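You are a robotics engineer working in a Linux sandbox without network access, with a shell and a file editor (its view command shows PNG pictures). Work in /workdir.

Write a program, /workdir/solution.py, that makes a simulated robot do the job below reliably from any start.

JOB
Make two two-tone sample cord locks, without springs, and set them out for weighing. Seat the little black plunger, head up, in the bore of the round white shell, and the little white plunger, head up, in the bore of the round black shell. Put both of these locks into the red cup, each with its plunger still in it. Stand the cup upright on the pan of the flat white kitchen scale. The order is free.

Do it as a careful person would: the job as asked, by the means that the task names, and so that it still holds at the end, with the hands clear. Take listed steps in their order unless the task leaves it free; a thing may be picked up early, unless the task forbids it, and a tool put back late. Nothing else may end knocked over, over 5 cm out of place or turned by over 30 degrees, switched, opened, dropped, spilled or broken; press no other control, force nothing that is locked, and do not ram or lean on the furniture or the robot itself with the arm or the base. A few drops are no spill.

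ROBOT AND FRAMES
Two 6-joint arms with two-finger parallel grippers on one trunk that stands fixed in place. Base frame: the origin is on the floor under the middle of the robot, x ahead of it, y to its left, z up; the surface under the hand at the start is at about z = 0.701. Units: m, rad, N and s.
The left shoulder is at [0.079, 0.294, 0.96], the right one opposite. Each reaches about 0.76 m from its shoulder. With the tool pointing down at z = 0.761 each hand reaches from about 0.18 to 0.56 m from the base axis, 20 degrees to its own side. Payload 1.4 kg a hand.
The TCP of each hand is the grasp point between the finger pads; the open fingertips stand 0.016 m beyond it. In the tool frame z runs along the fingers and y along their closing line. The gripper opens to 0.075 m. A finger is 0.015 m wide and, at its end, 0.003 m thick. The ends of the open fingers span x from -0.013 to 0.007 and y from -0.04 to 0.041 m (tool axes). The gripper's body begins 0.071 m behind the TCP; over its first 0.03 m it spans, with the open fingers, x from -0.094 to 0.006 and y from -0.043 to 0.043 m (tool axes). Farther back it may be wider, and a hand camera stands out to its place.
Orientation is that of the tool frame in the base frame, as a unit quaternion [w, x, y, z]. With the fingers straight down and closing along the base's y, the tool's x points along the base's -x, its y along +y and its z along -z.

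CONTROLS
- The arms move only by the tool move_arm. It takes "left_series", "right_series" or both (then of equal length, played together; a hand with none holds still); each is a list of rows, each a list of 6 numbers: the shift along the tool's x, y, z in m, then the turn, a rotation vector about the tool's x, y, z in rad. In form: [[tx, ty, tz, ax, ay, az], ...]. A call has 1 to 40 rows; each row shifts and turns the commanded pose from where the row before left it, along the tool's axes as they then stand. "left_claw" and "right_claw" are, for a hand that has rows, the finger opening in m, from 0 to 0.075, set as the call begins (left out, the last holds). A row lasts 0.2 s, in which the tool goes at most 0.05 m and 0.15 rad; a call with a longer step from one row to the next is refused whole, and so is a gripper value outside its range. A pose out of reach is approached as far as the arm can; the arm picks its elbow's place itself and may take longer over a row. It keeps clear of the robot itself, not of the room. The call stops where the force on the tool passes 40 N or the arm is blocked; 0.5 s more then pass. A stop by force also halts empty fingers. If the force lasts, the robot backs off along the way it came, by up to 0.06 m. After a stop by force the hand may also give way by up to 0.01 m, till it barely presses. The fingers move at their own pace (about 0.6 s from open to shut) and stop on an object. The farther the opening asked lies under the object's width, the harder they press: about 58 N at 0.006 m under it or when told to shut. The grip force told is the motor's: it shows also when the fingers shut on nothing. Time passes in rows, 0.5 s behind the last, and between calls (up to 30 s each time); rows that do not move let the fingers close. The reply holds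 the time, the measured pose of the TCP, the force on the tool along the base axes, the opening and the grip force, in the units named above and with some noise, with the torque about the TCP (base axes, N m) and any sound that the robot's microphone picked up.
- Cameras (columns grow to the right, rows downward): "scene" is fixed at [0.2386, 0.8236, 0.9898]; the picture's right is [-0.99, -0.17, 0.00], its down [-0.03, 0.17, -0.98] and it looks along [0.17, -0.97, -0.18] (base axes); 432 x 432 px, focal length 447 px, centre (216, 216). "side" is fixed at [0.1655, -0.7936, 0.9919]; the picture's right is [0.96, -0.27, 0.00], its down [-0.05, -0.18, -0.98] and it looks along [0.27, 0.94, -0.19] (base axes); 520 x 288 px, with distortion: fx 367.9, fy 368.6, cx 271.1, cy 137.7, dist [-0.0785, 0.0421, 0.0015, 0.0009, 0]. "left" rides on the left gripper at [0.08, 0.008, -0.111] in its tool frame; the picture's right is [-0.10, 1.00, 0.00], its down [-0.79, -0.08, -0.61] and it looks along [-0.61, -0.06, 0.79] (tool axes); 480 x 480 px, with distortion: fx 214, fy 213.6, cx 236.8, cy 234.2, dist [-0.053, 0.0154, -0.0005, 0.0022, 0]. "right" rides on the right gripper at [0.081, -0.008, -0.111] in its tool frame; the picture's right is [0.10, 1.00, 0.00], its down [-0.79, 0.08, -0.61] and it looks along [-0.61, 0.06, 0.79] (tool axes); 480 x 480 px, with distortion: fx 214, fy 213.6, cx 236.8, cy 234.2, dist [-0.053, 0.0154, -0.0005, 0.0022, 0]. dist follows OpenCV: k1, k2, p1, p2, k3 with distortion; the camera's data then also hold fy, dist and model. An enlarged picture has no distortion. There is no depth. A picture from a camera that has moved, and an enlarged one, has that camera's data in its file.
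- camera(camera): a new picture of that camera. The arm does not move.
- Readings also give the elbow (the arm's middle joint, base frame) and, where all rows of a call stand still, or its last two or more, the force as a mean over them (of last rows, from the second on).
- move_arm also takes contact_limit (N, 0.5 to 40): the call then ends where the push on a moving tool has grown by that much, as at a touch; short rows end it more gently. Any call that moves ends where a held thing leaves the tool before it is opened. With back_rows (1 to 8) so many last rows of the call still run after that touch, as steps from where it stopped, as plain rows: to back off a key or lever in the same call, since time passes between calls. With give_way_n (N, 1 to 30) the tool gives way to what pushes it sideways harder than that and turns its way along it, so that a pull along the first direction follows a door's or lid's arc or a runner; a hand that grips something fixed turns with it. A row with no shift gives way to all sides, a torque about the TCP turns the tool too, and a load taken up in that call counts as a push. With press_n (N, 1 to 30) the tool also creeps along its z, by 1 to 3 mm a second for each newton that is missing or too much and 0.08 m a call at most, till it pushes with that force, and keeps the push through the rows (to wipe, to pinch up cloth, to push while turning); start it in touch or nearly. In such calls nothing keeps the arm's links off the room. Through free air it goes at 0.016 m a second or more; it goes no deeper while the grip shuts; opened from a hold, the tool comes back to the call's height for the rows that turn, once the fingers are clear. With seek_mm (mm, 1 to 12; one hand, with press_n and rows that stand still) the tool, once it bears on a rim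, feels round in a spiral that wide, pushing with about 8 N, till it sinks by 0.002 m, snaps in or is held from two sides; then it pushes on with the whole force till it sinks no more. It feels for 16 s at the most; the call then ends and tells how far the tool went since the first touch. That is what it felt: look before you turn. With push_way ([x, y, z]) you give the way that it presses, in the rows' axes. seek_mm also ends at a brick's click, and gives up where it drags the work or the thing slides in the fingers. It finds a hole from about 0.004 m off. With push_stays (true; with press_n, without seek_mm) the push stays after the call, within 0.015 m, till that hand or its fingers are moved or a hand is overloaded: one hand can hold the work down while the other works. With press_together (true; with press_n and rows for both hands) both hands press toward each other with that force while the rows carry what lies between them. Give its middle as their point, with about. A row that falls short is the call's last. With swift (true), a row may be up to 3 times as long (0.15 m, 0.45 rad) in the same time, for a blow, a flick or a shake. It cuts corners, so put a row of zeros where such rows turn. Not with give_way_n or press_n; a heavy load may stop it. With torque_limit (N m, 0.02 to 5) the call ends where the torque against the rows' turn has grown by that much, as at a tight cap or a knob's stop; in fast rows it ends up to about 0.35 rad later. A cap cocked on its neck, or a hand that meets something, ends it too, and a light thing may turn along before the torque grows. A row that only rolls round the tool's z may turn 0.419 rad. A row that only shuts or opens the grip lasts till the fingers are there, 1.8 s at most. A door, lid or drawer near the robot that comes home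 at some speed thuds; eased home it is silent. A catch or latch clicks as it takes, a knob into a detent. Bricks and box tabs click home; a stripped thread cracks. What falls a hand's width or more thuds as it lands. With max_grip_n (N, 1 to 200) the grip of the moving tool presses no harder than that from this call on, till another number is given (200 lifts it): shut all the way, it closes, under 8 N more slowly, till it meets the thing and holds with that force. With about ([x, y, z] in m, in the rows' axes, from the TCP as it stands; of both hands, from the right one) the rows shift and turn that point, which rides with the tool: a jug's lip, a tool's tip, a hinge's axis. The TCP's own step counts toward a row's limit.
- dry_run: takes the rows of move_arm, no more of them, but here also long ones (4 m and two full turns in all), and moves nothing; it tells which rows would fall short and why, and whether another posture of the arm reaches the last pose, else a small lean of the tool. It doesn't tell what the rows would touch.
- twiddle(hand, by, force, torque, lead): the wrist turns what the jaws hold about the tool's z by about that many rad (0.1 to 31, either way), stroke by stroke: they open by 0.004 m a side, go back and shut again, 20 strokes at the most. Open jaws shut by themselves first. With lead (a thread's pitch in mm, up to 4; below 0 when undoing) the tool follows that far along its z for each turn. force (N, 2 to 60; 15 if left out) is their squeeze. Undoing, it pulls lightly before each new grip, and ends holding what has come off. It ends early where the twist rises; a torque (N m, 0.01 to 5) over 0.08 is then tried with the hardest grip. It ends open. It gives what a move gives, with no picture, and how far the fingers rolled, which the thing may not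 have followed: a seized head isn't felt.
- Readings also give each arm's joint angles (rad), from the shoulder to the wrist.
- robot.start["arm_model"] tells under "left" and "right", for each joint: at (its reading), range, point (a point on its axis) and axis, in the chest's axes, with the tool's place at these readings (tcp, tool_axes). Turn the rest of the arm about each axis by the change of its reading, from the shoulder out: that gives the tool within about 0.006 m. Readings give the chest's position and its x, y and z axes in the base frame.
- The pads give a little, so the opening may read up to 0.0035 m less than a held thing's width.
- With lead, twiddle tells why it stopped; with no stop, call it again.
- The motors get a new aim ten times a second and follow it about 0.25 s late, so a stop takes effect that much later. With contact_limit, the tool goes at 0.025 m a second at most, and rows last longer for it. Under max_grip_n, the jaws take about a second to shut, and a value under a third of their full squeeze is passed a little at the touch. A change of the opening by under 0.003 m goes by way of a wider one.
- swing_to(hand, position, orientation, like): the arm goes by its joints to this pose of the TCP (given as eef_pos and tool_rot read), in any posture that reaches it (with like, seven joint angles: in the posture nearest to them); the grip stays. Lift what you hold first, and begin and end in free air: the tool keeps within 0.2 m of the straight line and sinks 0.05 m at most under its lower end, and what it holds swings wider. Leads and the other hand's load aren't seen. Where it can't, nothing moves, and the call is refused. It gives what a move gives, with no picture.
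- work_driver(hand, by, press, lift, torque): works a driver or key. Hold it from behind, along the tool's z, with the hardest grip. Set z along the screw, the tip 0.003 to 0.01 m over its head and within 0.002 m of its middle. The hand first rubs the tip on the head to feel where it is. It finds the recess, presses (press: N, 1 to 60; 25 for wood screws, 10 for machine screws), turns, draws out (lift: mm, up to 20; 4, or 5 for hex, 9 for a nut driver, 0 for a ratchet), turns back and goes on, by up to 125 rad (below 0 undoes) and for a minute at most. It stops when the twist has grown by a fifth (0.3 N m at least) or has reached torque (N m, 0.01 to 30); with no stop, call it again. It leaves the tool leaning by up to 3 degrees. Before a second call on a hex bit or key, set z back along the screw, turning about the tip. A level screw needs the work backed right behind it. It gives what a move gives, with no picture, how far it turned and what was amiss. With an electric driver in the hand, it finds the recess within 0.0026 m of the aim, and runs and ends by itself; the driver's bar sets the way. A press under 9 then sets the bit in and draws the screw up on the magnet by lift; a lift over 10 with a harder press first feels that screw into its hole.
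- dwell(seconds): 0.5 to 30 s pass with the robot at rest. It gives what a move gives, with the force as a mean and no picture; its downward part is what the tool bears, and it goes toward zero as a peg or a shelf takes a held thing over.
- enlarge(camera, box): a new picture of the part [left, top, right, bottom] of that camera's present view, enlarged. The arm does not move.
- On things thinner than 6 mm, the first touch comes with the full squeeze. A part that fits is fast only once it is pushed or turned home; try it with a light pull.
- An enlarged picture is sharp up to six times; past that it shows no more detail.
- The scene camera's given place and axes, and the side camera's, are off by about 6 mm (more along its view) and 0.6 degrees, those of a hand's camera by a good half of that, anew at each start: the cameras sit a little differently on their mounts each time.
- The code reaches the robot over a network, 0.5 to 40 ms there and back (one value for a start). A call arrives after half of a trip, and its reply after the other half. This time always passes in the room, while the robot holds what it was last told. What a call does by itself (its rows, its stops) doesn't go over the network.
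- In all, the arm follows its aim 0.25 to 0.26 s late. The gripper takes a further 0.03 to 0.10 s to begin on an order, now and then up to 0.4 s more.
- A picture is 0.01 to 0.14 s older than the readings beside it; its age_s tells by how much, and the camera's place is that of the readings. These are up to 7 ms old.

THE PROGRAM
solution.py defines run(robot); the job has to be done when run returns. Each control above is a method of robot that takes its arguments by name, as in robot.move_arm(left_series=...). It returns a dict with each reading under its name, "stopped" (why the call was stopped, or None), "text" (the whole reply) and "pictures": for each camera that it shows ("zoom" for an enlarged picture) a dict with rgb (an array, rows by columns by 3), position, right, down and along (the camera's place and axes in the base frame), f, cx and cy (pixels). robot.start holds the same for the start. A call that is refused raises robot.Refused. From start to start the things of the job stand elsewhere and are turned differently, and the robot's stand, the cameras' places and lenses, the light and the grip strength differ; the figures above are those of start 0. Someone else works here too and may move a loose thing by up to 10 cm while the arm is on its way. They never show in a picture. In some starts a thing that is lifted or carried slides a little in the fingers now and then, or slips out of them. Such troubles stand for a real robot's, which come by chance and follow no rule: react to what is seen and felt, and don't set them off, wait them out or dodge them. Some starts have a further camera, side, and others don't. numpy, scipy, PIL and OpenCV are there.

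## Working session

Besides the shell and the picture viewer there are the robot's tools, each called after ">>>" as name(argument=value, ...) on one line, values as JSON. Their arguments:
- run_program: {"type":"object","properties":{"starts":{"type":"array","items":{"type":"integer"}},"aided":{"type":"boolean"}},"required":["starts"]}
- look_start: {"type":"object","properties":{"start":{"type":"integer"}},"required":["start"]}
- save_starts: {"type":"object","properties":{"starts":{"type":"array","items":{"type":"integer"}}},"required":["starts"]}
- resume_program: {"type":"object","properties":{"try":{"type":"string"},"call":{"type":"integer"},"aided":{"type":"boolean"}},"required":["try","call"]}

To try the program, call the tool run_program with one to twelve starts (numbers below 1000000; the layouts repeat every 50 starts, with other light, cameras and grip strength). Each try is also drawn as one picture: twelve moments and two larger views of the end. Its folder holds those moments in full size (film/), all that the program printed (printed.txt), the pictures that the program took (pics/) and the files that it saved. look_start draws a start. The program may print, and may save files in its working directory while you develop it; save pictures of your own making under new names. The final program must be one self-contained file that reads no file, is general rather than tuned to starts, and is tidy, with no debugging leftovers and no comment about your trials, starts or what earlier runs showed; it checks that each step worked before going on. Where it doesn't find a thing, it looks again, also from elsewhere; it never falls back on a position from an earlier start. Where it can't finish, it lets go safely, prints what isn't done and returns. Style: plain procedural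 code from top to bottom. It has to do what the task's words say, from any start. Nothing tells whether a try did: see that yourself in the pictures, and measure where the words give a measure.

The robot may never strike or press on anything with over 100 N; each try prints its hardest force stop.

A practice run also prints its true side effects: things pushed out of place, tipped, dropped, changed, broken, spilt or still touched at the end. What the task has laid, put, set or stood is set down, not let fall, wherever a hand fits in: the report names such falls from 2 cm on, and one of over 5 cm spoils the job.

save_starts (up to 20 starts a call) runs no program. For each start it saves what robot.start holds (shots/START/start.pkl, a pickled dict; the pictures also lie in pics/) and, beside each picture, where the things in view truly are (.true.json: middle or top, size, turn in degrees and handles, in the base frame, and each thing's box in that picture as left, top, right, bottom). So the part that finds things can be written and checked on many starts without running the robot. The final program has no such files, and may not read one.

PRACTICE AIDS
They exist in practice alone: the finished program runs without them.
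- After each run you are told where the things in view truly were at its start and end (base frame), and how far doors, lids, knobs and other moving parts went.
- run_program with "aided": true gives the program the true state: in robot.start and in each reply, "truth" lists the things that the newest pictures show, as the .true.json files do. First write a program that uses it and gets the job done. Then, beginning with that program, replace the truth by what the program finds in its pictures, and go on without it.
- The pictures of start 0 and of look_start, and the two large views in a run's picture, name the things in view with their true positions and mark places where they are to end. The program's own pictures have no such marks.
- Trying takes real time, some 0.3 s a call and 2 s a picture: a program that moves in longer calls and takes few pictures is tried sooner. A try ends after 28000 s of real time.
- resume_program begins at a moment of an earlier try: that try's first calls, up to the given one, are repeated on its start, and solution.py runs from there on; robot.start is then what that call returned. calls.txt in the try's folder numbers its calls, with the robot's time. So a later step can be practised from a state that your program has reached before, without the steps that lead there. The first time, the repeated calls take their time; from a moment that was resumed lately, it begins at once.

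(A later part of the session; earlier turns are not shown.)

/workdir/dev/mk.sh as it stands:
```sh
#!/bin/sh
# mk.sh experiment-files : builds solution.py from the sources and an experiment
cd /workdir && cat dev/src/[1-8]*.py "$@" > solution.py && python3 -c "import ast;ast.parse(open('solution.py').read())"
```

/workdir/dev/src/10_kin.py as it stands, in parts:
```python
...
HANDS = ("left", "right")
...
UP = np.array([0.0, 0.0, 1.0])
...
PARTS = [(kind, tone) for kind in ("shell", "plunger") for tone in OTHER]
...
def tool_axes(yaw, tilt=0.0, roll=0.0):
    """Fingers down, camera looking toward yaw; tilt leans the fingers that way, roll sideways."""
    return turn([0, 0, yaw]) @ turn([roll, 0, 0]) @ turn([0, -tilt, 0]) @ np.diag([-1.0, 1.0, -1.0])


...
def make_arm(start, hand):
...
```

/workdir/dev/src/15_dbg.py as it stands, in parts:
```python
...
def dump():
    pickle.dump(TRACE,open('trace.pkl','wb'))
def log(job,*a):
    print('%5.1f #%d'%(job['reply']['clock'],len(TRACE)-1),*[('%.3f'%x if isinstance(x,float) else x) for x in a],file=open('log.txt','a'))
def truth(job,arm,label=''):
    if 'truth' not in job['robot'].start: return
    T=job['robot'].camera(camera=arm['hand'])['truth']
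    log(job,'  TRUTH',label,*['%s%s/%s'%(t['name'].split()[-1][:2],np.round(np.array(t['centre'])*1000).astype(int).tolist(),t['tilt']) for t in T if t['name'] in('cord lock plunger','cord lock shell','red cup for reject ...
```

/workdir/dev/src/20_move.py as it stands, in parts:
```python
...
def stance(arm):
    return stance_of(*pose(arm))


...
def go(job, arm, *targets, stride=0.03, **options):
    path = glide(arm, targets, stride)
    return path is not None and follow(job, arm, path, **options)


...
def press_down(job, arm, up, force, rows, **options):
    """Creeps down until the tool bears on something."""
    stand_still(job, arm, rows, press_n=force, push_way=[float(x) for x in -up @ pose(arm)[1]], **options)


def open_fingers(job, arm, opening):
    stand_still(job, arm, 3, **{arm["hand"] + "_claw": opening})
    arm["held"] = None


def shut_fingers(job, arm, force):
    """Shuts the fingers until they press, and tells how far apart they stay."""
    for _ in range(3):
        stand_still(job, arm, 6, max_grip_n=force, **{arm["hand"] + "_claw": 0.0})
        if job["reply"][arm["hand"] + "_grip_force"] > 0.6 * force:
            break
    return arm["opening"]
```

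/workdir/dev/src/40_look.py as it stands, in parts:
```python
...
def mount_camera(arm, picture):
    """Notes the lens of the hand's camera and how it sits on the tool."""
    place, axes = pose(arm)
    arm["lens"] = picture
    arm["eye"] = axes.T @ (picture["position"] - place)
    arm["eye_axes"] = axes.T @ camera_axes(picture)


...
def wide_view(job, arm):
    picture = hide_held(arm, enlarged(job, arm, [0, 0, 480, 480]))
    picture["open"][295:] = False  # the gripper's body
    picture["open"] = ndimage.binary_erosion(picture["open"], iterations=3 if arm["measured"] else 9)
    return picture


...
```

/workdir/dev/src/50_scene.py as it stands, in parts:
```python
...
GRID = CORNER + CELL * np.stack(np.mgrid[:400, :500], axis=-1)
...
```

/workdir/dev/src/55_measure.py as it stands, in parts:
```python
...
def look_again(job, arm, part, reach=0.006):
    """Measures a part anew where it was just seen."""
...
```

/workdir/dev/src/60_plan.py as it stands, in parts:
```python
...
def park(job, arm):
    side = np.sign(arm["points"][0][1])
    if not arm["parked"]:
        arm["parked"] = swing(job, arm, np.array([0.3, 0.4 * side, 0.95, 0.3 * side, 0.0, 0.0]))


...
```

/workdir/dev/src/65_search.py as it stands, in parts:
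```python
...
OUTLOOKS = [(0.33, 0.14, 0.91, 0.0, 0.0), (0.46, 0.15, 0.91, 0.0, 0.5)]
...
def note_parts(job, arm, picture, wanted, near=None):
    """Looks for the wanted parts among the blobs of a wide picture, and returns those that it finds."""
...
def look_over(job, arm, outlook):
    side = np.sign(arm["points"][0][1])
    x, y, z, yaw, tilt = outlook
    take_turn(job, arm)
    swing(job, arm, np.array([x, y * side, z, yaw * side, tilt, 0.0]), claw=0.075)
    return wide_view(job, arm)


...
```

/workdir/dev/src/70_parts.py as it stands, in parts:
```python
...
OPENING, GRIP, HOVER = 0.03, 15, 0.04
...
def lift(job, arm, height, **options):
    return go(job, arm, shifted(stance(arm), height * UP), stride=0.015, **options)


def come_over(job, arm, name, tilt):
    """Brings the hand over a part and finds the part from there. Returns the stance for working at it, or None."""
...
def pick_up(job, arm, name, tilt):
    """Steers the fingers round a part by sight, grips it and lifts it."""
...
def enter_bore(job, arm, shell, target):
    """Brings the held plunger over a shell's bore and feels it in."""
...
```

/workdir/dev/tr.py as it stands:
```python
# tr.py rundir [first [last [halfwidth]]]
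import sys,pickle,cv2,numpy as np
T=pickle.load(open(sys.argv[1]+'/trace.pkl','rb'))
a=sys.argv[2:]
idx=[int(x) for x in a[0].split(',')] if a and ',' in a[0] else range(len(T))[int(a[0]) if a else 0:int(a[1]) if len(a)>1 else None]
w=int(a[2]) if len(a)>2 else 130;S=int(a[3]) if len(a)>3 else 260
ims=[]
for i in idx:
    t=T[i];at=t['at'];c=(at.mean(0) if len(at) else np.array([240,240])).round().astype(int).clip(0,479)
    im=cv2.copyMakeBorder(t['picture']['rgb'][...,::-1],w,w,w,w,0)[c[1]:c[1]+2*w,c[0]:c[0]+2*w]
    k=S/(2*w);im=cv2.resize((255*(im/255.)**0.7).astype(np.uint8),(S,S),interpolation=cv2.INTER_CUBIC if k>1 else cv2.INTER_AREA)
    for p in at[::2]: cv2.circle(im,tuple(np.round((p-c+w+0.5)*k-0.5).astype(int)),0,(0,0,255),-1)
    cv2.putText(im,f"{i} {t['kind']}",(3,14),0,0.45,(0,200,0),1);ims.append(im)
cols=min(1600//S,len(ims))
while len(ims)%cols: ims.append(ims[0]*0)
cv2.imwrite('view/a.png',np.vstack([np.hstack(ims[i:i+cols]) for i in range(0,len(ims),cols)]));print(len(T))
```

```bash
cd /workdir; grep -v "blob\|bowl\| cup " runs/025_start0/log.txt | cut -c1-200 | head -150
```

```text
 18.3 #6 SEAT black 0.129 left 0.300
 18.3 #6 over left ('plunger', 'white') 0.020 [ 0.28 -0.14  0.71 -1.1   0.3   0.  ]
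 26.0 #7   miss [ 3.29  3.87 37.7 ] [ 0.25  1.83 56.97] 0.875
 27.3 #8   miss [-2.38  3.88 12.58] [ 0.23  1.89 56.97] 0.851
 28.1 #9   miss [-1.52 -0.44 -2.35] [-0.33  3.5  56.89] 0.825
 28.9 #10   miss [-0.42  0.17 -1.94] [-0.65  3.87 56.87] 0.825
 29.8 #11   miss [ 0.93 -1.15  0.1 ] [-0.91  4.68 56.8 ] 0.814
 33.0 #11   grip 8.500
 33.9 #11   TRUTH lifted pl[312, -17, 709]/0 pl[291, -139, 738]/2 sh[244, 106, 709]/0 re[460, 140, 734]/0 sh[344, 56, 709]/0
 33.9 #11 over left ('shell', 'black') 0.114 [ 0.25  0.11  0.71 -1.25  0.3   0.  ]
 37.7 #13   held [  1.35  -0.    17.76 -12.48] [  1.8   -0.09  18.17 -13.63] 0.853
 38.6 #15   bore miss [1.92 1.89 0.74] [ 1.37  0.67 56.98]
 39.5 #16   bore miss [ 0.95 -0.48  0.48] [ 1.37  0.67 56.98]
 39.5 #16   TRUTH over pl[312, -17, 709]/0 pl[245, 106, 727]/3 sh[244, 106, 709]/0 re[460, 140, 734]/0 sh[344, 56, 709]/0
 58.3 #16   sought [-2.83  1.5   9.17]
 58.3 #16   TRUTH sought pl[312, -17, 709]/0 pl[247, 104, 716]/2 sh[247, 103, 709]/0 re[460, 140, 734]/0 sh[344, 56, 709]/0
 58.3 #17   seen [-1.5 -0.8 10.8]
 60.9 #18   head 0.013
 60.9 #18   TRUTH seated pl[312, -17, 709]/0 pl[248, 103, 716]/0 sh[247, 103, 709]/0 re[460, 140, 734]/0 sh[344, 56, 709]/0
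 60.9 #18 SEAT white 0.005 left 0.300
 60.9 #18 over left ('plunger', 'black') 0.000 [ 0.31 -0.02  0.71 -0.9   0.3   0.  ]
 68.4 #19   miss [ 2.    2.66 42.95] [ 0.56  0.77 56.99] 0.909
 70.2 #20   miss [-1.6   0.34 10.66] [-0.64  2.32 56.95] 0.876
 71.1 #21   miss [-0.98  2.16 -2.14] [-1.03  3.12 56.91] 0.813
 72.0 #22   miss [-1.58  0.8   0.27] [-1.    3.01 56.91] 0.814
 73.0 #23   miss [0.63 0.56 0.62] [-0.54  2.83 56.93] 0.842
 76.3 #23   grip 8.500
 77.2 #23   TRUTH lifted pl[313, -17, 732]/3 pl[248, 103, 716]/0 sh[247, 103, 709]/0 re[460, 140, 734]/0 sh[344, 56, 709]/0
 77.2 #23 over left ('shell', 'white') 0.000 [ 0.35  0.05  0.71 -0.72  0.3   0.  ]
 80.3 #25   held [  1.3    0.    18.34 -14.78] [  3.18   0.03  17.95 -17.87] 0.846
 81.3 #27   bore miss [ 1.27 -1.38  0.89] [ 1.32 -0.19 56.98]
 82.1 #28   bore miss [ 0.18  0.18 -0.43] [ 1.32 -0.19 56.98]
 82.1 #28   TRUTH over pl[342, 58, 729]/2 pl[248, 103, 716]/0 sh[247, 103, 709]/0 re[460, 140, 734]/0 sh[344, 56, 709]/0
100.6 #28   sought [-4.77 -1.04 10.65]
100.6 #28   TRUTH sought pl[346, 55, 718]/6 pl[248, 103, 716]/0 sh[247, 103, 709]/0 re[460, 140, 734]/0 sh[345, 55, 709]/1
100.6 #29   seen [-4.97 -0.14 10.35]
101.6 #29 over left ('shell', 'white') 0.000 [ 0.34  0.06  0.71 -0.71  0.3   0.  ]
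104.0 #31   held [  3.18   0.    17.95 -17.87] [  3.55  -0.03  17.39 -16.02] 0.866
105.2 #33   bore miss [-4.35 -0.84 -1.53] [ 1.31 -0.09 56.98]
106.0 #34   bore miss [ 0.29 -0.63 -1.41] [ 1.31 -0.09 56.98]
106.0 #34   TRUTH over pl[335, 65, 728]/2 pl[248, 103, 716]/0 sh[247, 103, 709]/0 re[460, 140, 734]/0 sh[335, 63, 709]/0
124.3 #34   sought [-4.3   0.25  9.9 ]
124.3 #34   TRUTH sought pl[338, 62, 718]/3 pl[248, 103, 716]/0 sh[247, 103, 709]/0 re[460, 140, 734]/0 sh[337, 62, 709]/1
124.3 #35   seen [-4.08 -0.03 10.14]
125.4 #35 over left ('shell', 'white') 0.000 [ 0.33  0.07  0.71 -0.71  0.3   0.  ]
128.0 #37   held [  3.55  -0.    17.39 -16.02] [  3.59  -0.07  17.33 -15.62] 0.902
129.1 #39   bore miss [-0.01  1.85 -0.28] [ 3.31 -6.71 56.51]
129.9 #40   bore miss [ 0.28 -0.86  0.15] [ 3.31 -6.71 56.51]
129.9 #40   TRUTH over pl[330, 68, 731]/10 pl[248, 103, 716]/0 sh[247, 103, 709]/0 re[460, 140, 734]/0 sh[331, 67, 710]/37
148.1 #40   sought [ 1.27  2.73 12.19]
148.1 #40   TRUTH sought pl[331, 71, 717]/10 pl[248, 103, 716]/0 sh[247, 103, 709]/0 re[460, 140, 734]/0 sh[339, 64, 710]/52
149.2 #41 over left ('shell', 'white') 0.000 [ 0.33  0.07  0.71 -0.7   0.3   0.  ]
150.7 #42 set down ('plunger', 'black') [ 0.33  0.13  0.71 -0.86  0.27  0.  ]
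153.8 #42   down at [330.05 132.04 729.01]
156.3 #42   TRUTH set pl[323, 138, 706]/89 pl[248, 103, 716]/0 sh[247, 103, 709]/0 re[460, 140, 734]/0 sh[346, 58, 709]/0
156.3 #42 SEAT white 0.017 left 0.300
156.3 #42 over left ('plunger', 'black') 0.024 [ 0.33  0.13  0.71 -0.71  0.3   0.  ]
162.6 #43   miss [12.7   1.59 43.59] [ 8.26 -4.17 56.24] 0.784
164.5 #44   miss [-4.73  0.52 20.01] [ 0.14 -1.64 56.98] 0.692
165.8 #45   miss [2.89 0.43 7.7 ] [-2.16  4.57 56.78] 0.689
166.9 #46   miss [-0.58 -0.59  0.91] [-5.38  8.66 56.08] 0.628
170.5 #46   grip 8.600
171.5 #46   TRUTH lifted pl[325, 138, 733]/91 pl[248, 103, 716]/0 sh[247, 103, 709]/0 re[460, 140, 734]/0 sh[346, 58, 709]/0
171.5 #46 over left ('shell', 'white') 0.000 [ 0.34  0.06  0.71 -0.69  0.3   0.  ]
174.3 #48   held [-0.04 -0.   19.02 -7.21] [  1.34   0.42  17.96 -11.6 ] 0.156
175.3 #48 over left ('shell', 'white') 0.000 [ 0.34  0.06  0.71 -0.7   0.3   0.  ]
178.1 #50   held [-0.04 -0.   19.02 -7.21] [-1.22  0.41 19.5  -1.18] 0.047
179.1 #50 over left ('shell', 'white') 0.000 [ 0.34  0.06  0.71 -0.69  0.3   0.  ]
181.7 #52   held [-0.04 -0.   19.02 -7.21] [-1.38  0.89 19.18 -3.82] 0.165
182.7 #52 over left ('shell', 'white') 0.000 [ 0.34  0.06  0.71 -0.69  0.3   0.  ]
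184.2 #53 set down ('plunger', 'black') [ 0.33  0.13  0.71 -1.01  0.13  0.05]
187.4 #53   down at [326.75 131.71 726.38]
189.9 #53   TRUTH set pl[327, 128, 706]/89 pl[248, 103, 716]/0 sh[247, 103, 709]/0 re[460, 140, 734]/0 sh[346, 58, 709]/0
189.9 #53 SEAT white 0.010 left 0.300
189.9 #53 over left ('plunger', 'black') 0.009 [ 0.33  0.13  0.71 -0.71  0.3   0.  ]
195.1 #54   miss [ 2.4  -2.03 45.  ] [-0.27 -8.73 56.33] 0.782
196.8 #55   miss [-6.29 -1.17 15.4 ] [-8.1  -5.17 56.18] 0.720
197.8 #56   miss [ 3.76  0.1  11.21] [-7.54 -5.15 56.26] 0.700
198.8 #57   miss [-3.96  1.07  0.46] [-13.76  -1.31  55.3 ] 0.632
199.7 #58   miss [-2.6   1.33 -0.99] [-13.4   -0.56  55.4 ] 0.636
200.7 #59   miss [ 4.2  -0.26  0.37] [-13.28   0.33  55.43] 0.663
208.7 #60   grip 0.000
211.2 #60 SEAT white 0.010 left 0.300
211.2 #60 over left ('plunger', 'black') 0.009 [ 0.33  0.13  0.71 -0.72  0.3   0.  ]
215.8 #61   miss [ 1.23 -0.35 43.27] [-0.86 -9.4  56.21] 0.772
217.4 #62   miss [-5.35  0.58 16.41] [-8.16 -5.32 56.16] 0.714
218.5 #63   miss [-0.28 -0.36 10.54] [-8.69 -3.82 56.2 ] 0.701
219.4 #64   miss [ 2.9  -0.37  1.85] [-12.06  -0.61  55.71] 0.685
220.4 #65   miss [-1.08  0.29 -0.88] [-13.18   0.16  55.45] 0.631
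223.9 #65   grip 8.500
224.8 #65   TRUTH lifted pl[326, 129, 734]/88 pl[248, 103, 716]/0 sh[247, 103, 709]/0 re[460, 140, 734]/0 sh[346, 58, 709]/0
224.8 #65 over left ('shell', 'white') 0.000 [ 0.34  0.06  0.71 -0.7   0.3   0.  ]
228.0 #67   held [-1.07  0.   17.43 -6.67] [-0.78  0.45 18.13 -5.12] 0.328
229.0 #67 over left ('shell', 'white') 0.000 [ 0.34  0.06  0.71 -0.7   0.3   0.  ]
232.1 #69   held [-1.07  0.   17.43 -6.67] [-1.02 -0.13 18.78  4.52] 0.438
233.1 #69 over left ('shell', 'white') 0.000 [ 0.34  0.06  0.71 -0.7   0.3   0.  ]
236.2 #71   held [-1.07  0.   17.43 -6.67] [-1.03 -0.13 18.79  4.54] 0.450
237.2 #71 over left ('shell', 'white') 0.000 [ 0.34  0.06  0.71 -0.7   0.3   0.  ]
238.9 #72 set down ('plunger', 'black') [ 0.33  0.13  0.71 -1.01  0.12 -0.15]
242.3 #72   down at [327.84 130.37 723.78]
244.7 #72   TRUTH set pl[326, 132, 706]/89 pl[248, 103, 716]/0 sh[247, 103, 709]/0 re[460, 140, 734]/0 sh[346, 58, 709]/0
```

```bash
cd /workdir; for s in 1 2 3; do echo == $s; grep "SEAT\|SHIFT\|SEARCH\|sought\|seen\|head\|seated\|bore\|down\|TRUTH set\|STOP\|WAY" runs/025_start$s/log.txt | sed 's/re\[[^]]*\]\/[0-9]*//' | cut -c1-170; done
```

```text
== 1
 19.6 #17 SEARCH ('plunger', 'white')
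 73.3 #58 SEAT white 0.133 left 0.300
101.7 #70   bore miss [ 0.66  0.02 -0.2 ] [-2.73  0.85 56.93]
119.8 #70   sought [-1.75 -2.37  9.5 ]
119.8 #70   TRUTH sought pl[316, 45, 717]/3 pl[261, -28, 709]/0 sh[368, 50, 709]/0  sh[317, 45, 709]/3
119.8 #71   seen [-2.05 -0.36  9.32]
122.8 #72   head 0.008
122.8 #72   TRUTH seated pl[317, 45, 711]/0 pl[261, -28, 709]/0 sh[368, 50, 709]/0  sh[317, 45, 709]/0
== 2
 17.8 #7 SEAT black 0.125 left 0.500
 40.7 #15   bore miss [1.44 1.67 1.63] [-2.4   2.36 56.9 ]
 41.6 #16   bore miss [-1.91  0.54 -1.85] [-2.4   2.36 56.9 ]
 42.6 #17   bore miss [-0.7  -0.03 -0.54] [-2.4   2.36 56.9 ]
 61.6 #17   sought [-7.46  0.89 16.25]
 61.6 #17   TRUTH sought pl[303, 46, 709]/0 pl[450, 178, 709]/3 sh[422, 189, 709]/0  sh[396, 47, 709]/0
 68.8 #23   bore miss [ 1.86 -1.13 -0.08] [-2.61  2.4  56.89]
 69.6 #24   bore miss [ 0.03  0.35 -0.54] [-2.61  2.4  56.89]
 88.9 #24   sought [-8.15 -0.98 16.17]
 88.9 #24   TRUTH sought pl[303, 46, 709]/0 pl[420, 190, 709]/2 sh[399, 199, 709]/0  sh[396, 47, 709]/0
 95.8 #30   bore miss [1.   0.24 0.78] [-2.63  2.42 56.89]
113.6 #30   sought [ 0.01 -0.5   5.99]
113.6 #30   TRUTH sought pl[303, 46, 709]/0 pl[377, 204, 718]/3 sh[378, 204, 709]/0  sh[396, 47, 709]/0
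113.6 #31   seen [ 0.22 -0.44  6.4 ]
115.1 #31   STOP None ["left hand out of reach, approached as far as the arm can: row 1 (row 1: the arm can't take that pose from this posture; short by 0.0 m and 0.052 r
116.3 #32   head 0.013
116.3 #32   TRUTH seated pl[303, 46, 709]/0 pl[379, 204, 716]/0 sh[379, 204, 709]/0  sh[396, 47, 709]/0
116.3 #32 SEAT white 0.005 left 0.300
140.2 #44   bore miss [-0.56 -0.57  0.54] [-1.2   2.59 56.93]
158.3 #44   sought [-2.42 -2.21  6.62]
158.3 #44   TRUTH sought pl[397, 47, 720]/1 pl[379, 204, 716]/0 sh[379, 204, 709]/0  sh[397, 46, 709]/1
158.3 #45   seen [-2.48  0.18  6.81]
161.3 #46   head 0.008
161.3 #46   TRUTH seated pl[398, 46, 711]/0 pl[379, 204, 716]/0 sh[379, 204, 709]/0  sh[398, 46, 709]/0
== 3
 20.9 #17 SEAT black 0.005 left 0.300
 39.9 #24   bore miss [0.32 0.99 0.31] [-0.6   0.95 56.99]
 59.4 #24   sought [-9.44 -0.64 17.15]
 59.4 #24   TRUTH sought pl[282, 36, 709]/0 pl[409, 103, 708]/15 sh[373, 123, 709]/0  sh[288, 262, 709]/0
 66.2 #31   bore miss [-1.69  1.36 -0.69] [ 0.13  0.7  57.  ]
 67.1 #32   bore miss [1.11 0.03 0.12] [ 0.13  0.7  57.  ]
 71.2 #32   STOP stopped in row 3 (left hand): it sank and bears again, or is held from two sides; the commanded pose is now the measured one []
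 71.2 #32   sought [-11.58  -0.47  16.42]
 71.2 #32   TRUTH sought pl[282, 36, 709]/0 pl[371, 126, 709]/10 sh[340, 154, 709]/0  sh[288, 262, 709]/0
 77.8 #38   bore miss [-1.26  0.12 -2.55] [ 0.14  0.65 57.  ]
 95.4 #38   sought [-0.95 -1.2   7.03]
 95.4 #38   TRUTH sought pl[282, 36, 709]/0 pl[341, 154, 719]/14 sh[343, 153, 709]/1  sh[288, 262, 709]/0
 95.4 #39   seen [-0.83 -0.53  7.42]
 98.0 #40   head 0.013
 98.0 #40   TRUTH seated pl[282, 36, 709]/0 pl[342, 152, 716]/0 sh[343, 152, 709]/0  sh[288, 262, 709]/0
 98.0 #40 SEAT white 0.132 left 0.100
117.9 #48   bore miss [-0.75  0.82 -1.  ] [ 0.4   0.69 56.99]
137.0 #48   sought [-2.39 -0.2   9.93]
137.0 #48   TRUTH sought pl[288, 263, 718]/1 pl[342, 152, 716]/0 sh[343, 152, 709]/0  sh[288, 262, 709]/1
137.0 #49   seen [-2.49  0.05  9.85]
140.0 #50   head 0.009
140.0 #50   TRUTH seated pl[288, 262, 711]/0 pl[342, 152, 716]/0 sh[343, 152, 709]/0  sh[288, 262, 709]/0
```

```bash
cd /workdir; python3 dev/tr.py runs/025_start0 11,13,14,15,16,17,18,25,27,28,29,42,43,46,48,54,58,61 130 260
```

```text
73
```

View /workdir/view/a.png

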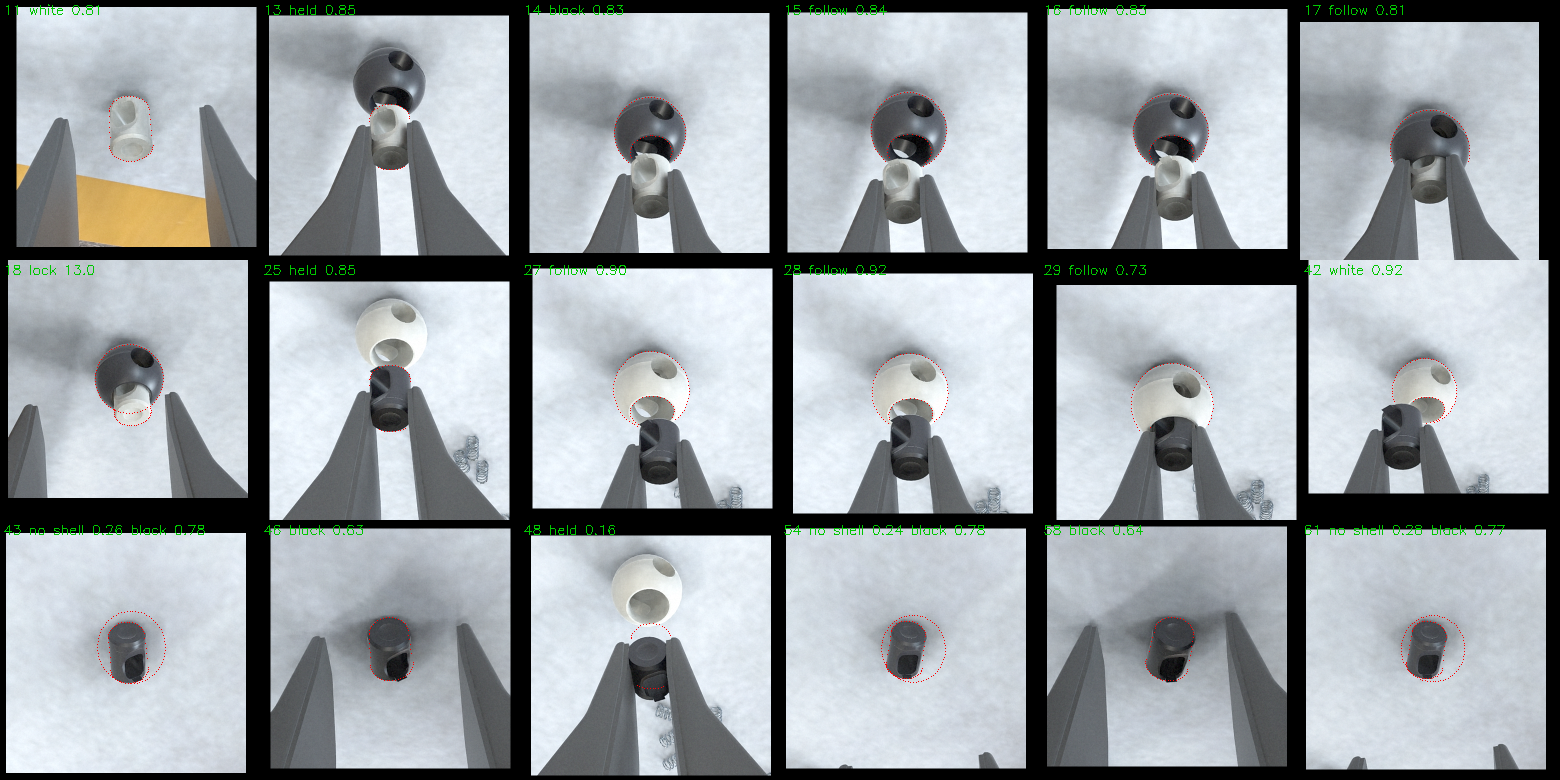

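```bash
cd /workdir; ls runs | tr '\n' ' '; sed -n '/^def run2/,$p' dev/exp_t.py | cut -c1-220; for r in runs/01[4-9]* runs/020* runs/021*; do echo "== $r: $(grep -c . $r/printed.txt)"; head -c 700 $r/printed.txt; done 2>/dev/null | cut -c1-160 | head -120
```

```text
004_start0 005_start0 006_start0 007_start0 008_start0 009_start0 010_start1 010_start2 010_start22 010_start3 010_start4 010_start5 011_start0 012_start0 012_start1 012_start2 012_start3 012_start4 012_start5 013_start1 014_start0 014_start3 014_start4 014_start5 015_start0 015_start4 016_start0 016_start4 017_start0 018_start0 019_start0 020_start0 020_start4 021_start0 021_start1 022_start0 022_start1 022_start2 022_start27 022_start3 022_start31 022_start4 022_start5 022_start6 022_start7 022_start8 022_start9 023_start1 024_start1 024_start13 024_start22 024_start31 025_start0 025_start1 025_start2 025_start3 def run2(robot):
    job={'robot':robot};arms={h:make_arm(robot.start,h) for h in HANDS}
    for h in HANDS: mount_camera(arms[h],robot.start['pictures'][h]);park(job,arms[h])
    pl=[np.r_[t['centre'][:2],0.701] for t in robot.start['truth'] if t['name']=='cord lock plunger']
    sh=[np.r_[t['centre'][:2],0.7092] for t in robot.start['truth'] if t['name']=='cord lock shell']
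    h='left';arm=arms[h];P=max(pl,key=lambda p:p[1]);S=min(sh,key=lambda p:abs(p[0]-0.33))
    rng=np.random.default_rng(int(P[0]*1e4))
    held=pick(job,arm,P,tool_axes(bearing(arm,P)+0.4,0.2))
    yaw=bearing(arm,S)+0.3;R=tool_axes(yaw,0.2);hx=heading(yaw)
    travel(job,arm,held[:3],S+UP*0.02+hx*0.015,R)
    B,up=S,UP
    for trial in range(16):
        sg=1 if trial%2 else -1;TH=0.28
        f=look_at(job,arm,'shell',B,up,120);up=f['up'];B=f['place']
        if f['share']<0.5: print('no shell');break
        hx=unit(hx-up*(hx@up));w=sg*hx;hy=np.cross(up,w)
        R=pose(arm)[1];a=R@held_axis(held);foot=held[:3]+0.002*held_axis(held)
        R0=turn(np.cross(a,up)*np.arccos(a@up)/np.linalg.norm(np.cross(a,up)))@R;R1=turn(hy*TH)@R0
        low=lambda x,z,y=0:B+up*BALL_ABOVE+w*(x-PEG*np.cos(TH))+up*(z+PEG*np.sin(TH))+hy*y
        through(job,arm,foot,[(low(-0.004,0.014),R1),(low(0,0.005),R1)],0.01)
        B,s,z,hid=both(job,arm,held,B,up)
        p,R=pose(arm);e1=1000*np.array([w,hy,up])@(p+R@foot-low(0,0.005))
        oy=[0,0,0.0015,0.0015,0,0,-0.0015,-0.0015][trial%8]
        through(job,arm,foot,[(low(0.001,0,oy),R1),(low(0.0015,-0.004,oy),R1),(low(0.008,-0.007,oy),R1)],0.002)
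        p,R=pose(arm);e2=1000*np.array([w,hy,up])@(p+R@foot-low(0,0))
        T=robot.camera(camera=h)['truth'];a,ta=near(T,'cord lock plunger',S);b,tb=near(T,'cord lock shell',S)
        msg=f'{sg:+d} oy {oy*1000:.1f} e1 {e1.round(1)} at {e2.round(1)} dz {1000*(a-b)[2]:.0f} t {ta} {tb}'
        through(job,arm,foot,[(B+up*(BALL_ABOVE-0.009)+w*0.001+hy*oy,R0)],0.002)
        p,R=pose(arm);e3=1000*np.array([w,hy,up])@(p+R@foot-B-up*BALL_ABOVE)
        T=robot.camera(camera=h)['truth'];a,ta=near(T,'cord lock plunger',S);b,tb=near(T,'cord lock shell',S)
        msg+=f' | at {e3.round(1)} dz {1000*(a-b)[2]:.0f} t {ta} {tb}'
        through(job,arm,foot,[(p+R@foot+up*0.016,R0),(B+up*0.022+hx*0.018,R0)],0.005)
        z=close_up(job,arm,tool_to_camera(arm,held[:3]));hid=finger_cover(arm,z,0.01);h0=held
        held,s=fit_held(arm,z,hid,held,[0.002,0.001,0.001,0.07,0.01])
        print(msg.replace('  ',' '));log('slid',((held-h0)*[1000,1000,1000,57,57])[[0,2,3]].round(1))
== runs/014_start0: 6
drop k 19 offset [-0.3   0.05] gap -0.9
   [('plunger', [0, 0, 7], 0), ('shell', [0, 0, 0], 0)]
   [('plunger', [-7, -29, -1], 105), ('shell', [0, -20, 1], 96)]
drop k 5 offset [0.06 0.81] gap 1.7
   [('plunger', [-1, -1, 10], 45), ('shell', [0, 0, 0], 0)]
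   [('plunger', [0, 0, 2], 0), ('shell', [0, 0, 0], 0)]
== runs/014_start3: 10
push k 13 offset [0.11 0.26] gap 1.3
 moved [ 0.67 -0.43 -5.99] None
   [('plunger', [1, 1, 16], 2), ('shell', [0, 0, 0], 0)]
   [('plunger', [-23, -2, 1], 154), ('shell', [0, 0, 0], 0)]
   [('plunger', [-19, -3, 0], 180), ('shell', [0, 0, 0], 0)]
push k 11 offset [0.15 1.1 ] gap 1.3
 moved [-0.29 -0.48 -7.6 ] None
   [('plunger', [-1, -1, 8], 8), ('shell', [0, 0, 0], 4)]
   [('plunger', [1, 0, 2], 0), ('shell', [1, 0, 0], 0)]
   [('plunger', [1, 0, 2], 0), ('shell', [1, 0, 0], 0)]
== runs/014_start4: 10
seek k 9 offset [-0.22  1.65] gap 2.2
 moved [  0.11  -0.51 -16.56] None ["left joints allow a turn about the tool's z of: [2.967, -1.222]", 'the left tool went since the first touch: [-0.0005, -0.0
   [('plunger', [-3, -2, 10], 9), ('shell', [-4, -5, 1], 10)]
   [('plunger', [-5, -6, 2], 0), ('shell', [-5, -6, 0], 0)]
   [('plunger', [-5, -6, 2], 0), ('shell', [-5, -6, 0], 0)]
seek k 6 offset [ 1.52 -0.26] gap 2.3
 moved [  1.17   0.51 -11.12] stopped in row 3 (left hand): it sank and bears again, or is held from two sides; the commanded pose is now the measured one ["lef
Traceback (most recent call last):
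  File "solution.py", line 520, in run
    try: run2(robot)
         ~~~~^^^^^^^
  File "solution.py", line 549, in run2
    travel(job,arm,held[:3],S+UP*0.018+R@[-0.02,0,0]*[1,1,0],R)
    ~~~~~~^^^^^^^^^^^^^^^^^^^^^^^^^^^^^^^^^^^^^^^^^^^^^^^^^^^^^
  File "solution.py", line 507, in travel
    follow(job,arm,sweep(arm,arm['q'],q),**o)
                   ~~~~~^^^^^^^^^^^^^^^^
  File "solution.py", line 196, in sweep
    (p0, r0, _), (p1, r1, _) == runs/015_start0: 36
stopped None
stopped None
0 oy 2 e1 [ 1.3 -0.9  1.7] e2 [ 0.6  2.6 -0.1] seen [ 2.1 -0.8 -4.9] dz 18 tilts 28 0 | dz 19 tilts 20 0 slid [ 0.2 -0.8  2.2]
stopped None
stopped None
1 oy 2 e1 [-1.1 -1.8  0.1] e2 [-0.2  3.   0.4] seen [ 0.7 -0.3  0.9] dz 17 tilts 29 0 | dz 19 tilts 21 0 slid [ 0.1 -0.4  1. ]
stopped None
stopped None
2 oy 0 e1 [ 0.2 -0.1 -0.3] e2 [-1.1  0.9  2.3] seen [ 0.2 -0.4  0.2] dz 20 tilts 30 0 | dz 19 tilts 20 0 slid [ 0.3 -0.4 -0.3]
stopped None
stopped None
3 oy 2 e1 [-0.4 -0.  -0.6] e2 [-0.9  2.3  1.5] seen [ 0.1 -0.3  0.8] dz 18 tilts 29 0 | dz 19 tilts 21 0 slid [ 0.4 -0.6 -0. ]
stopped None
stopped None
4 oy 0 e1 [-1.3 -0.  -1.2] e2 [-2.2  2.6  0.9] seen [  4.6  -2== runs/015_start4: 41
stopped None
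stopped None
0 oy 1 e1 [-0.6  0.8  0.8] e2 [ 1.4 -0.7 -0.5] seen [ 1.3 -0.5  0.1] dz 12 tilts 26 12 | dz 13 tilts 22 7 slid [ 0.2  0.2 -2.5]
stopped None
stopped None
1 oy 1 e1 [-0.3 -0.2 -0.1] e2 [-1.6  0.6  0.6] seen [ 0.3  0.3 -0.2] dz 15 tilts 27 0 | dz 15 tilts 22 0 slid [-0.1  0.2  0.1]
stopped None
stopped None
2 oy 0 e1 [-0.9  0.5  0.8] e2 [0.6 0.4 0.5] seen [-0.1 -0.  -0.2] dz 15 tilts 24 0 | dz 14 tilts 22 0 slid [-0.1  0.2 -0.4]
stopped None
3 oy 0 e1 [-0.4  0.   0.2] e2 [ 1.9 -0.5  0.3] seen [ 0.7  0.3 -0.6] dz 15 tilts 23 0 | dz 14 tilts 22 0 slid [ 0.  -0.1  0.7]
stopped None
stopped None
4 oy 0 e1 [1.  0.4 0.5] e2 [-0.6 -0.   0.6] seen [ 0.5  0.  -0.2] dz 15 tilts== runs/016_start0: 12
0 oy 2 e1 [-1.6  0.8 -1.9] e2 [ 0.5  4.2 -0.7] seen [0.3 0.2 0.4] dz 14 tilts 23 3 | dz 16 tilts 4 0 slid [ 0.1 -0.3  0.9]
1 oy 2 e1 [-2.6  0.2  0.1] e2 [ 1.3  1.6 -0.9] seen [1.2 0.3 0.9] dz 13 tilts 24 7 | dz 15 tilts 5 0 slid [ 0.1 -0.1  0.3]
2 oy 0 e1 [-2.6  0.6 -0.1] e2 [0.4 0.8 0.9] seen [-0.7 -0.2  0.5] dz 15 tilts 24 0 | dz 13 tilts 6 1 slid [ 0.  -0.1  0.2]
3 oy 2 e1 [-2.1  0.2 -1. ] e2 [3.2 0.1 0. ] seen [ 0.5 -0.7  0.2] dz 15 tilts 24 0 | dz 14 tilts 7 0 slid [-0.   0.  -0.2]
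4 oy 0 e1 [-1.8 -0.1 -1.2] e2 [ 1.3 -0.1 -0. ] seen [ 0.5 -0.4 -0. ] dz 15 tilts 25 0 | dz 14 tilts 6 0 slid [ 0.  -0.   0.1]
5 oy 0 e1 [-1.   0.4 -2.3] e2 [-0.7 -1.9 -0. ] seen [ 0.3  0.1 -0.3] dz 15 tilts 2== runs/016_start4: 12
0 oy 1 e1 [-0.9  0.4  3.6] e2 [-0.7 -0.8 -0.4] seen [ 1.2 -0.5  0.6] dz 12 tilts 25 5 | dz 9 tilts 7 3 slid [-0.   0.2 -0.4]
1 oy 1 e1 [-0.9  0.4 -4.1] e2 [0.3 1.6 0.3] seen [ 2.6  0.1 -6.9] dz 19 tilts 26 0 | dz 14 tilts 7 1 slid [-0.   0.  -0.1]
2 oy 0 e1 [-0.6  0.7 -0.4] e2 [ 0.7 -0.4  1. ] seen [ 2.4 -0.  -8. ] dz 20 tilts 26 0 | dz 14 tilts 6 0 slid [-0.   0.1 -0.5]
3 oy 0 e1 [-1.1 -0.6  0.7] e2 [ 0.1 -1.1  0.5] seen [ 3.1 -0.  -7.3] dz 20 tilts 25 0 | dz 15 tilts 6 0 slid [ 0.   0.1 -0.6]
4 oy 0 e1 [-0.1  0.2 -3.7] e2 [ 2.   0.4 -0.1] seen [ 3.  -0.1 -7.8] dz 19 tilts 24 0 | dz 14 tilts 5 0 slid [-0.1  0.2 -0.3]
5 oy -1 e1 [-1.3  0.2 -0. ] e2 [ 1.6 -1.3 -1. ] seen [ 1.2  0.2 -3.7] dz 1== runs/017_start0: 9
Traceback (most recent call last):
  File "solution.py", line 494, in run
    u,v=(t['box'][0]+t['box'][2])/2,t['box'][1]
         ~^^^^^^^
KeyError: 'box'
== runs/018_start0: 12
Traceback (most recent call last):
  File "solution.py", line 497, in run
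    view(robot,'side',P,20)
    ~~~~^^^^^^^^^^^^^^^^^^^
  File "solution.py", line 493, in view
    print([(t['centre'],t['tilt']) for t in r['truth'] if 'cord lock ' in t['name'] and np.linalg.norm(t['centre']-P)<0.04], r['left_contact_force'],r['left_eef
[([0.338, 0.061, 0.723], 6), ([0.338, 0.06, 0.709], 0)]
[([0.338, 0.061, 0.723], 6), ([0.338, 0.06, 0.709], 0)]
[3.5, -1.8, -1.7] [0.3359, 0.0634, 0.7374]
[1.3, 0.6, 0.4] [0.3382, 0.0614, 0.7374]
[([0.34, 0.059, 0.723], 5), ([0.338, 0.06, 0.709], 0)]
[0.3, 1.0, 1.4] [0.3397, 0.0596, 0.7372]
[([0.342, 0.057, 0.723], 5), ([0.338, 0.06, 0.709], 1)]
== runs/020_start0: 16
-1 oy 0.0 e1 [-2.5 -2.1 1.2] at [ 9.5 -0.7 -7.9] dz 10 t 14 32 | at [-2.9 -0.9 -5.7] dz 9 t 1 12
+1 oy 0.0 e1 [-0.1 -0.1 -1.1] at [ 7. -0.7 -4.9] dz 10 t 17 9 | at [ 3.8 1.1 -7.1] dz 10 t 1 1
-1 oy 1.5 e1 [-0. -2.4 -0.6] at [ 1.7 2.2 -4.9] dz 13 t 16 0 | at [ 0.2 1.9 -4.1] dz 10 t 1 18
+1 oy 1.5 e1 [-0.4 -1.5 -0.4] at [ 9.  2.2 -4.2] dz 10 t 17 13 | at [ 3.9 -1.1 -6.1] dz 10 t 2 0
-1 oy 0.0 e1 [-1.1 -0.4 -0.2] at [ 3.4 0.1 -5.9] dz 12 t 15 5 | at [-0.2 1. -4.3] dz 10 t 1 28
+1 oy 0.0 e1 [-1.1 0.3 0.5] at [ 4.8 -0.9 -3.9] dz 13 t 17 1 | at [ 1.4 -1.5 -5.8] dz 12 t 2 3
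-1 oy -1.5 e1 [-2.2 -1.  3. ] at [ 6.3 -2.1 -6.1] dz 12 t 15 16 | at [ 2.2 -1. -3.9] dz 10 t 2 30
+1 oy -1.5 e1 [ 2. -0.1 1.6]== runs/020_start4: 3
```

```bash
cd /workdir; cat runs/020_start0/printed.txt runs/020_start4/printed.txt runs/021_start0/printed.txt | cut -c1-130; python3 - <<'E'
import pickle,numpy as np
D,arm=pickle.load(open('runs/021_start1/log.pkl','rb'))
print(len(D),D[0].keys())
E
```

```text
-1 oy 0.0 e1 [-2.5 -2.1 1.2] at [ 9.5 -0.7 -7.9] dz 10 t 14 32 | at [-2.9 -0.9 -5.7] dz 9 t 1 12
+1 oy 0.0 e1 [-0.1 -0.1 -1.1] at [ 7. -0.7 -4.9] dz 10 t 17 9 | at [ 3.8 1.1 -7.1] dz 10 t 1 1
-1 oy 1.5 e1 [-0. -2.4 -0.6] at [ 1.7 2.2 -4.9] dz 13 t 16 0 | at [ 0.2 1.9 -4.1] dz 10 t 1 18
+1 oy 1.5 e1 [-0.4 -1.5 -0.4] at [ 9.  2.2 -4.2] dz 10 t 17 13 | at [ 3.9 -1.1 -6.1] dz 10 t 2 0
-1 oy 0.0 e1 [-1.1 -0.4 -0.2] at [ 3.4 0.1 -5.9] dz 12 t 15 5 | at [-0.2 1. -4.3] dz 10 t 1 28
+1 oy 0.0 e1 [-1.1 0.3 0.5] at [ 4.8 -0.9 -3.9] dz 13 t 17 1 | at [ 1.4 -1.5 -5.8] dz 12 t 2 3
-1 oy -1.5 e1 [-2.2 -1.  3. ] at [ 6.3 -2.1 -6.1] dz 12 t 15 16 | at [ 2.2 -1. -3.9] dz 10 t 2 30
+1 oy -1.5 e1 [ 2. -0.1 1.6] at [10.6 -3.1 -0.1] dz 14 t 22 6 | at [ 7.6 -4.5 -3.9] dz 12 t 6 4
-1 oy 0.0 e1 [-4.5 -2.7 3. ] at [11.2 -0. -8.6] dz 9 t 14 50 | at [-3.3 0.6 -4.8] dz 10 t 1 17
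+1 oy 0.0 e1 [0.8 0.6 0.3] at [ 5. -0.5 -3.7] dz 14 t 17 1 | at [ 2.4 -2.3 -6.1] dz 12 t 1 4
-1 oy 1.5 e1 [ 2.3 -5.5 -1.7] at [ 4.  4.4 -3.6] dz 12 t 15 16 | at [-4.3 3.8 0.1] dz 15 t 2 3
+1 oy 1.5 e1 [ 1.9 -0.8 -0.1] at [ 2.7 1. -2.2] dz 14 t 18 1 | at [ 1.9 0.2 -4.6] dz 12 t 2 3
-1 oy 0.0 e1 [-5.6 -1.  3.9] at [12.4 -1.1 -7.2] dz 9 t 14 44 | at [-5.6 2.2 0.2] dz 15 t 2 0
+1 oy 0.0 e1 [ 0.5 0.3 -0.9] at [ 6.4 -0.8 -5.5] dz 10 t 17 4 | at [ 3.5 -1.8 -6.4] dz 10 t 2 1
-1 oy -1.5 e1 [-1.8 -1.3 3.6] at [ 2.7 0.3 -4.9] dz 12 t 16 12 | at [ 1.  1.7 -2. ] dz 13 t 2 7
+1 oy -1.5 e1 [ 1.1 -0.1 0.4] at [ 6.9 -2.8 -4.4] dz 9 t 18 7 | at [ 3.7 -1.8 -5.9] dz 10 t 2 1
-1 oy 0.0 e1 [ 0.4 -0.1 -1.5] at [ 2.1 1.3 -5. ] dz 10 t 15 0 | at [ 0.1 -0.5 -6.7] dz 9 t 1 4
+1 oy 0.0 e1 [-2.5 1.2 -4.3] at [-1.2 0.1 -2.6] dz 12 t 21 13 | at [-7.1 -2.9 -2.6] dz 9 t 5 33
no shell
e1 [0. 0.8 4.3] at [ 0.9 -0.3 -8.3] dz 9 t 3 9 18s  [ 0.1 -0.2 -0.1]
e1 [1.5 0.5 4.5] at [ 0.2 0.5 -8.3] dz 9 t 4 11 18s  [-0.  -0.1  0.4]
e1 [0.6 0.7 5.1] at [ 2.7 0.8 -6.6] dz 9 t 4 10 18s  [ 0.1 -0.2  0.4]
e1 [1.5 1.6 3.8] at [ 0.4 -0.1 -8. ] dz 9 t 3 10 18s  [ 0.   0.  -0.2]
e1 [1.5 0.5 4.1] at [ 3.4 -0.7 -8.1] dz 10 t 1 1 18s  [ 0.  -0.1  0.5]
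e1 [2. 0.5 7.2] at [-0.1 -0.3 -8. ] dz 9 t 3 9 18s  [ 0. -0. -0.]
e1 [-2. -1.  3.5] at [-1. -1.8 -9.1] dz 9 t 5 10 18s  [ 0.  -0.1  0.4]
e1 [0.2 0. 2.9] at [ 1.7 -1.3 -7.2] dz 10 t 6 3 18s  [ 0.1 -0.1 -0.1]
e1 [1.8 1.1 4.1] at [ 2.2 -0.2 -6.1] dz 10 t 13 1 18s  [-0.5  0.3  1.5]
e1 [4.4 3. 4. ] at [ 4.  3.3 -17.2] dz -1 t 16 0 19s  [ 0.4 -0.2 -1.7]
no shell
170 dict_keys(['a', 'n', 'q', 'raw', 'f', 't', 'F'])
```

```bash
cd /workdir; grep -n "" runs/025_start3/calls.txt | awk '$2>90 && $2<104' | head -20; cat > dev/exp_b.py <<'E'


def start_job(robot):
    job = {"robot": robot, "reply": robot.start, "arms": [make_arm(robot.start, hand) for hand in HANDS], "parts": {},
           "cup": None, "scale": None, "bowls": np.zeros((0, 4)), "box": np.zeros((0, 4)), "bare": np.zeros(GRID.shape[:2], bool)}
    for arm in job["arms"]:
        mount_camera(arm, robot.start["pictures"][arm["hand"]])
    return job
def run(robot):
    job=start_job(robot)
    try:
        for t in robot.start['truth']:
            if t['name'] in('cord lock plunger','cord lock shell'): print(t)
        park(job,job['arms'][1]);arm=job['arms'][0]
        look_over(job,arm,OUTLOOKS[0]);note_parts(job,arm,wide_view(job,arm),PARTS)
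        name=('shell','black');plunger=('plunger','white')
        pick_up(job,arm,plunger,0.2)
        for _ in range(4):
            target=come_over(job,arm,name,0.2)
            if enter_bore(job,arm,job['parts'][name],target): break
            lift(job,arm,0.025)
        open_fingers(job,arm,OPENING);lift(job,arm,0.02);shell=job['parts'][name];look_again(job,arm,shell);truth(job,arm,'released')
        for force in (2,6,15):
            shut_fingers(job,arm,15)
            R=tool_axes(*target[3:])
            go(job,arm,np.r_[shell['place']+UP*0.024,target[3:]]);look_again(job,arm,shell)
            go(job,arm,np.r_[shell['place']+UP*0.018-0.003*R[:,0]*[1,1,0],target[3:]],stride=0.005)
            press_down(job,arm,UP,force,3);log(job,'pressed',force,(stance(arm)[:3]-shell['place'])*1000,job['reply']['text'][-300:]);truth(job,arm,'pressed')
            lift(job,arm,0.02);open_fingers(job,arm,OPENING);look_again(job,arm,shell);truth(job,arm,'after')
    finally: dump()
E
dev/mk.sh dev/exp_b.py
```

```text
84:84 95.4 s move_arm
85:85 95.4 s camera
86:86 95.5 s enlarge
87:87 96.9 s move_arm
88:88 98.0 s move_arm
89:89 98.0 s enlarge
90:90 98.4 s camera
```

>>> run_program(starts=[0], aided=true)

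```text
start 0: the program crashed; ended at 23 s after 30 calls; force stops 0; side effects: none; picture: runs/026_start0/film.png
truly, at the start (base frame, m): cord lock plunger middle [0.312, -0.017, 0.709], turned -18.0 degrees; shell bore top [0.344, 0.056, 0.702], turned -69.0 degrees; cord lock plunger middle [0.287, -0.134, 0.709], turned 135.0 degrees; shell bore top [0.244, 0.106, 0.702], turned -97.0 degrees; cord lock shell middle [0.244, 0.106, 0.709], turned -97.0 degrees; red cup for rejects middle [0.46, 0.14, 0.734], turned -90.0 degrees; cord lock shell middle [0.344, 0.056, 0.709], turned -69.0 degrees; kitchen scale pan top [0.658, 0.11, 0.719], turned -90.0 degrees; cord lock middle [0.458, 0.279, 0.718], turned 20.0 degrees; cord lock middle [0.473, 0.259, 0.718], turned -3.0 degrees; captive push button middle [0.459, 0.301, 0.724], slid to -0.0 (shut 0.0, open 0.003); cord lock middle [0.491, 0.259, 0.718], turned -14.0 degrees; cord lock middle [0.459, 0.301, 0.717], turned -157.0 degrees; captive push button middle [0.493, 0.266, 0.716], slid to -0.0 (shut 0.0, open 0.003); cord lock middle [0.489, 0.298, 0.718], turned 122.0 degrees; cord lock middle [0.463, 0.326, 0.718], turned 151.0 degrees
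truly, at the end (base frame, m): cord lock plunger middle [0.312, -0.017, 0.709], turned -18.0 degrees; shell bore top [0.344, 0.056, 0.702], turned -69.0 degrees; cord lock plunger middle [0.287, -0.134, 0.709], turned 135.0 degrees; shell bore top [0.244, 0.106, 0.702], turned -97.0 degrees; cord lock shell middle [0.244, 0.106, 0.709], turned -97.0 degrees; red cup for rejects middle [0.46, 0.14, 0.734], turned -90.0 degrees; cord lock shell middle [0.344, 0.056, 0.709], turned -69.0 degrees; kitchen scale pan top [0.658, 0.11, 0.719], turned -90.0 degrees; cord lock middle [0.458, 0.279, 0.718], turned 20.0 degrees; cord lock middle [0.473, 0.259, 0.718], turned -3.0 degrees; captive push button middle [0.459, 0.301, 0.724], slid to -0.0 (shut 0.0, open 0.003); cord lock middle [0.459, 0.301, 0.717], turned -157.0 degrees; cord lock middle [0.491, 0.259, 0.718], turned -14.0 degrees; captive push button middle [0.493, 0.266, 0.716], slid to -0.0 (shut 0.0, open 0.003); cord lock middle [0.463, 0.326, 0.718], turned 151.0 degrees; cord lock middle [0.489, 0.298, 0.718], turned 122.0 degrees
truly, parts that move: captive push button slides from 0 (shut) to 3 (open) mm: -0 at the start, -0 to -0 on the way, -0 at the end; kitchen scale tare button slides from 0 (shut) to 2 (open) mm: -0 at the start, -0 to -0 on the way, -0 at the end
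{'name': 'cord lock plunger', 'centre': [0.312, -0.017, 0.709], 'size': [0.01, 0.01, 0.015], 'yaw': -18.0, 'tilt': 0, 'foot_top_z': [0.701, 0.716]}
{'name': 'cord lock plunger', 'centre': [0.287, -0.134, 0.709], 'size': [0.01, 0.01, 0.015], 'yaw': 135.0, 'tilt': 0, 'foot_top_z': [0.701, 0.716]}
{'name': 'cord lock shell', 'centre': [0.244, 0.106, 0.709], 'size': [0.019, 0.019, 0.016], 'yaw': -97.0, 'tilt': 0, 'foot_top_z': [0.701, 0.717]}
{'name': 'cord lock shell', 'centre': [0.344, 0.056, 0.709], 'size': [0.019, 0.019, 0.016], 'yaw': -69.0, 'tilt': 0, 'foot_top_z': [0.701, 0.717]}
Traceback (most recent call last):
  File "solution.py", line 1272, in run
    if enter_bore(job,arm,job['parts'][name],target): break
       ~~~~~~~~~~^^^^^^^^^^^^^^^^^^^^^^^^^^^^^^^^^^^
  File "solution.py", line 1202, in enter_bore
    go(job, arm, carrying(arm, target, over(0.012), shell["up"]), stride=0.015)
                 ~~~~~~~~^^^^^^^^^^^^^^^^^^^^^^^^^^^^^^^^^^^^^^^
  File "solution.py", line 1092, in carrying
    axes = turn(np.cross(axes @ arm["held"]["axis"], up)) @ axes
                                ~~~~~~~~~~~^^^^^^^^
TypeError: 'NoneType' object is not subscriptable
```

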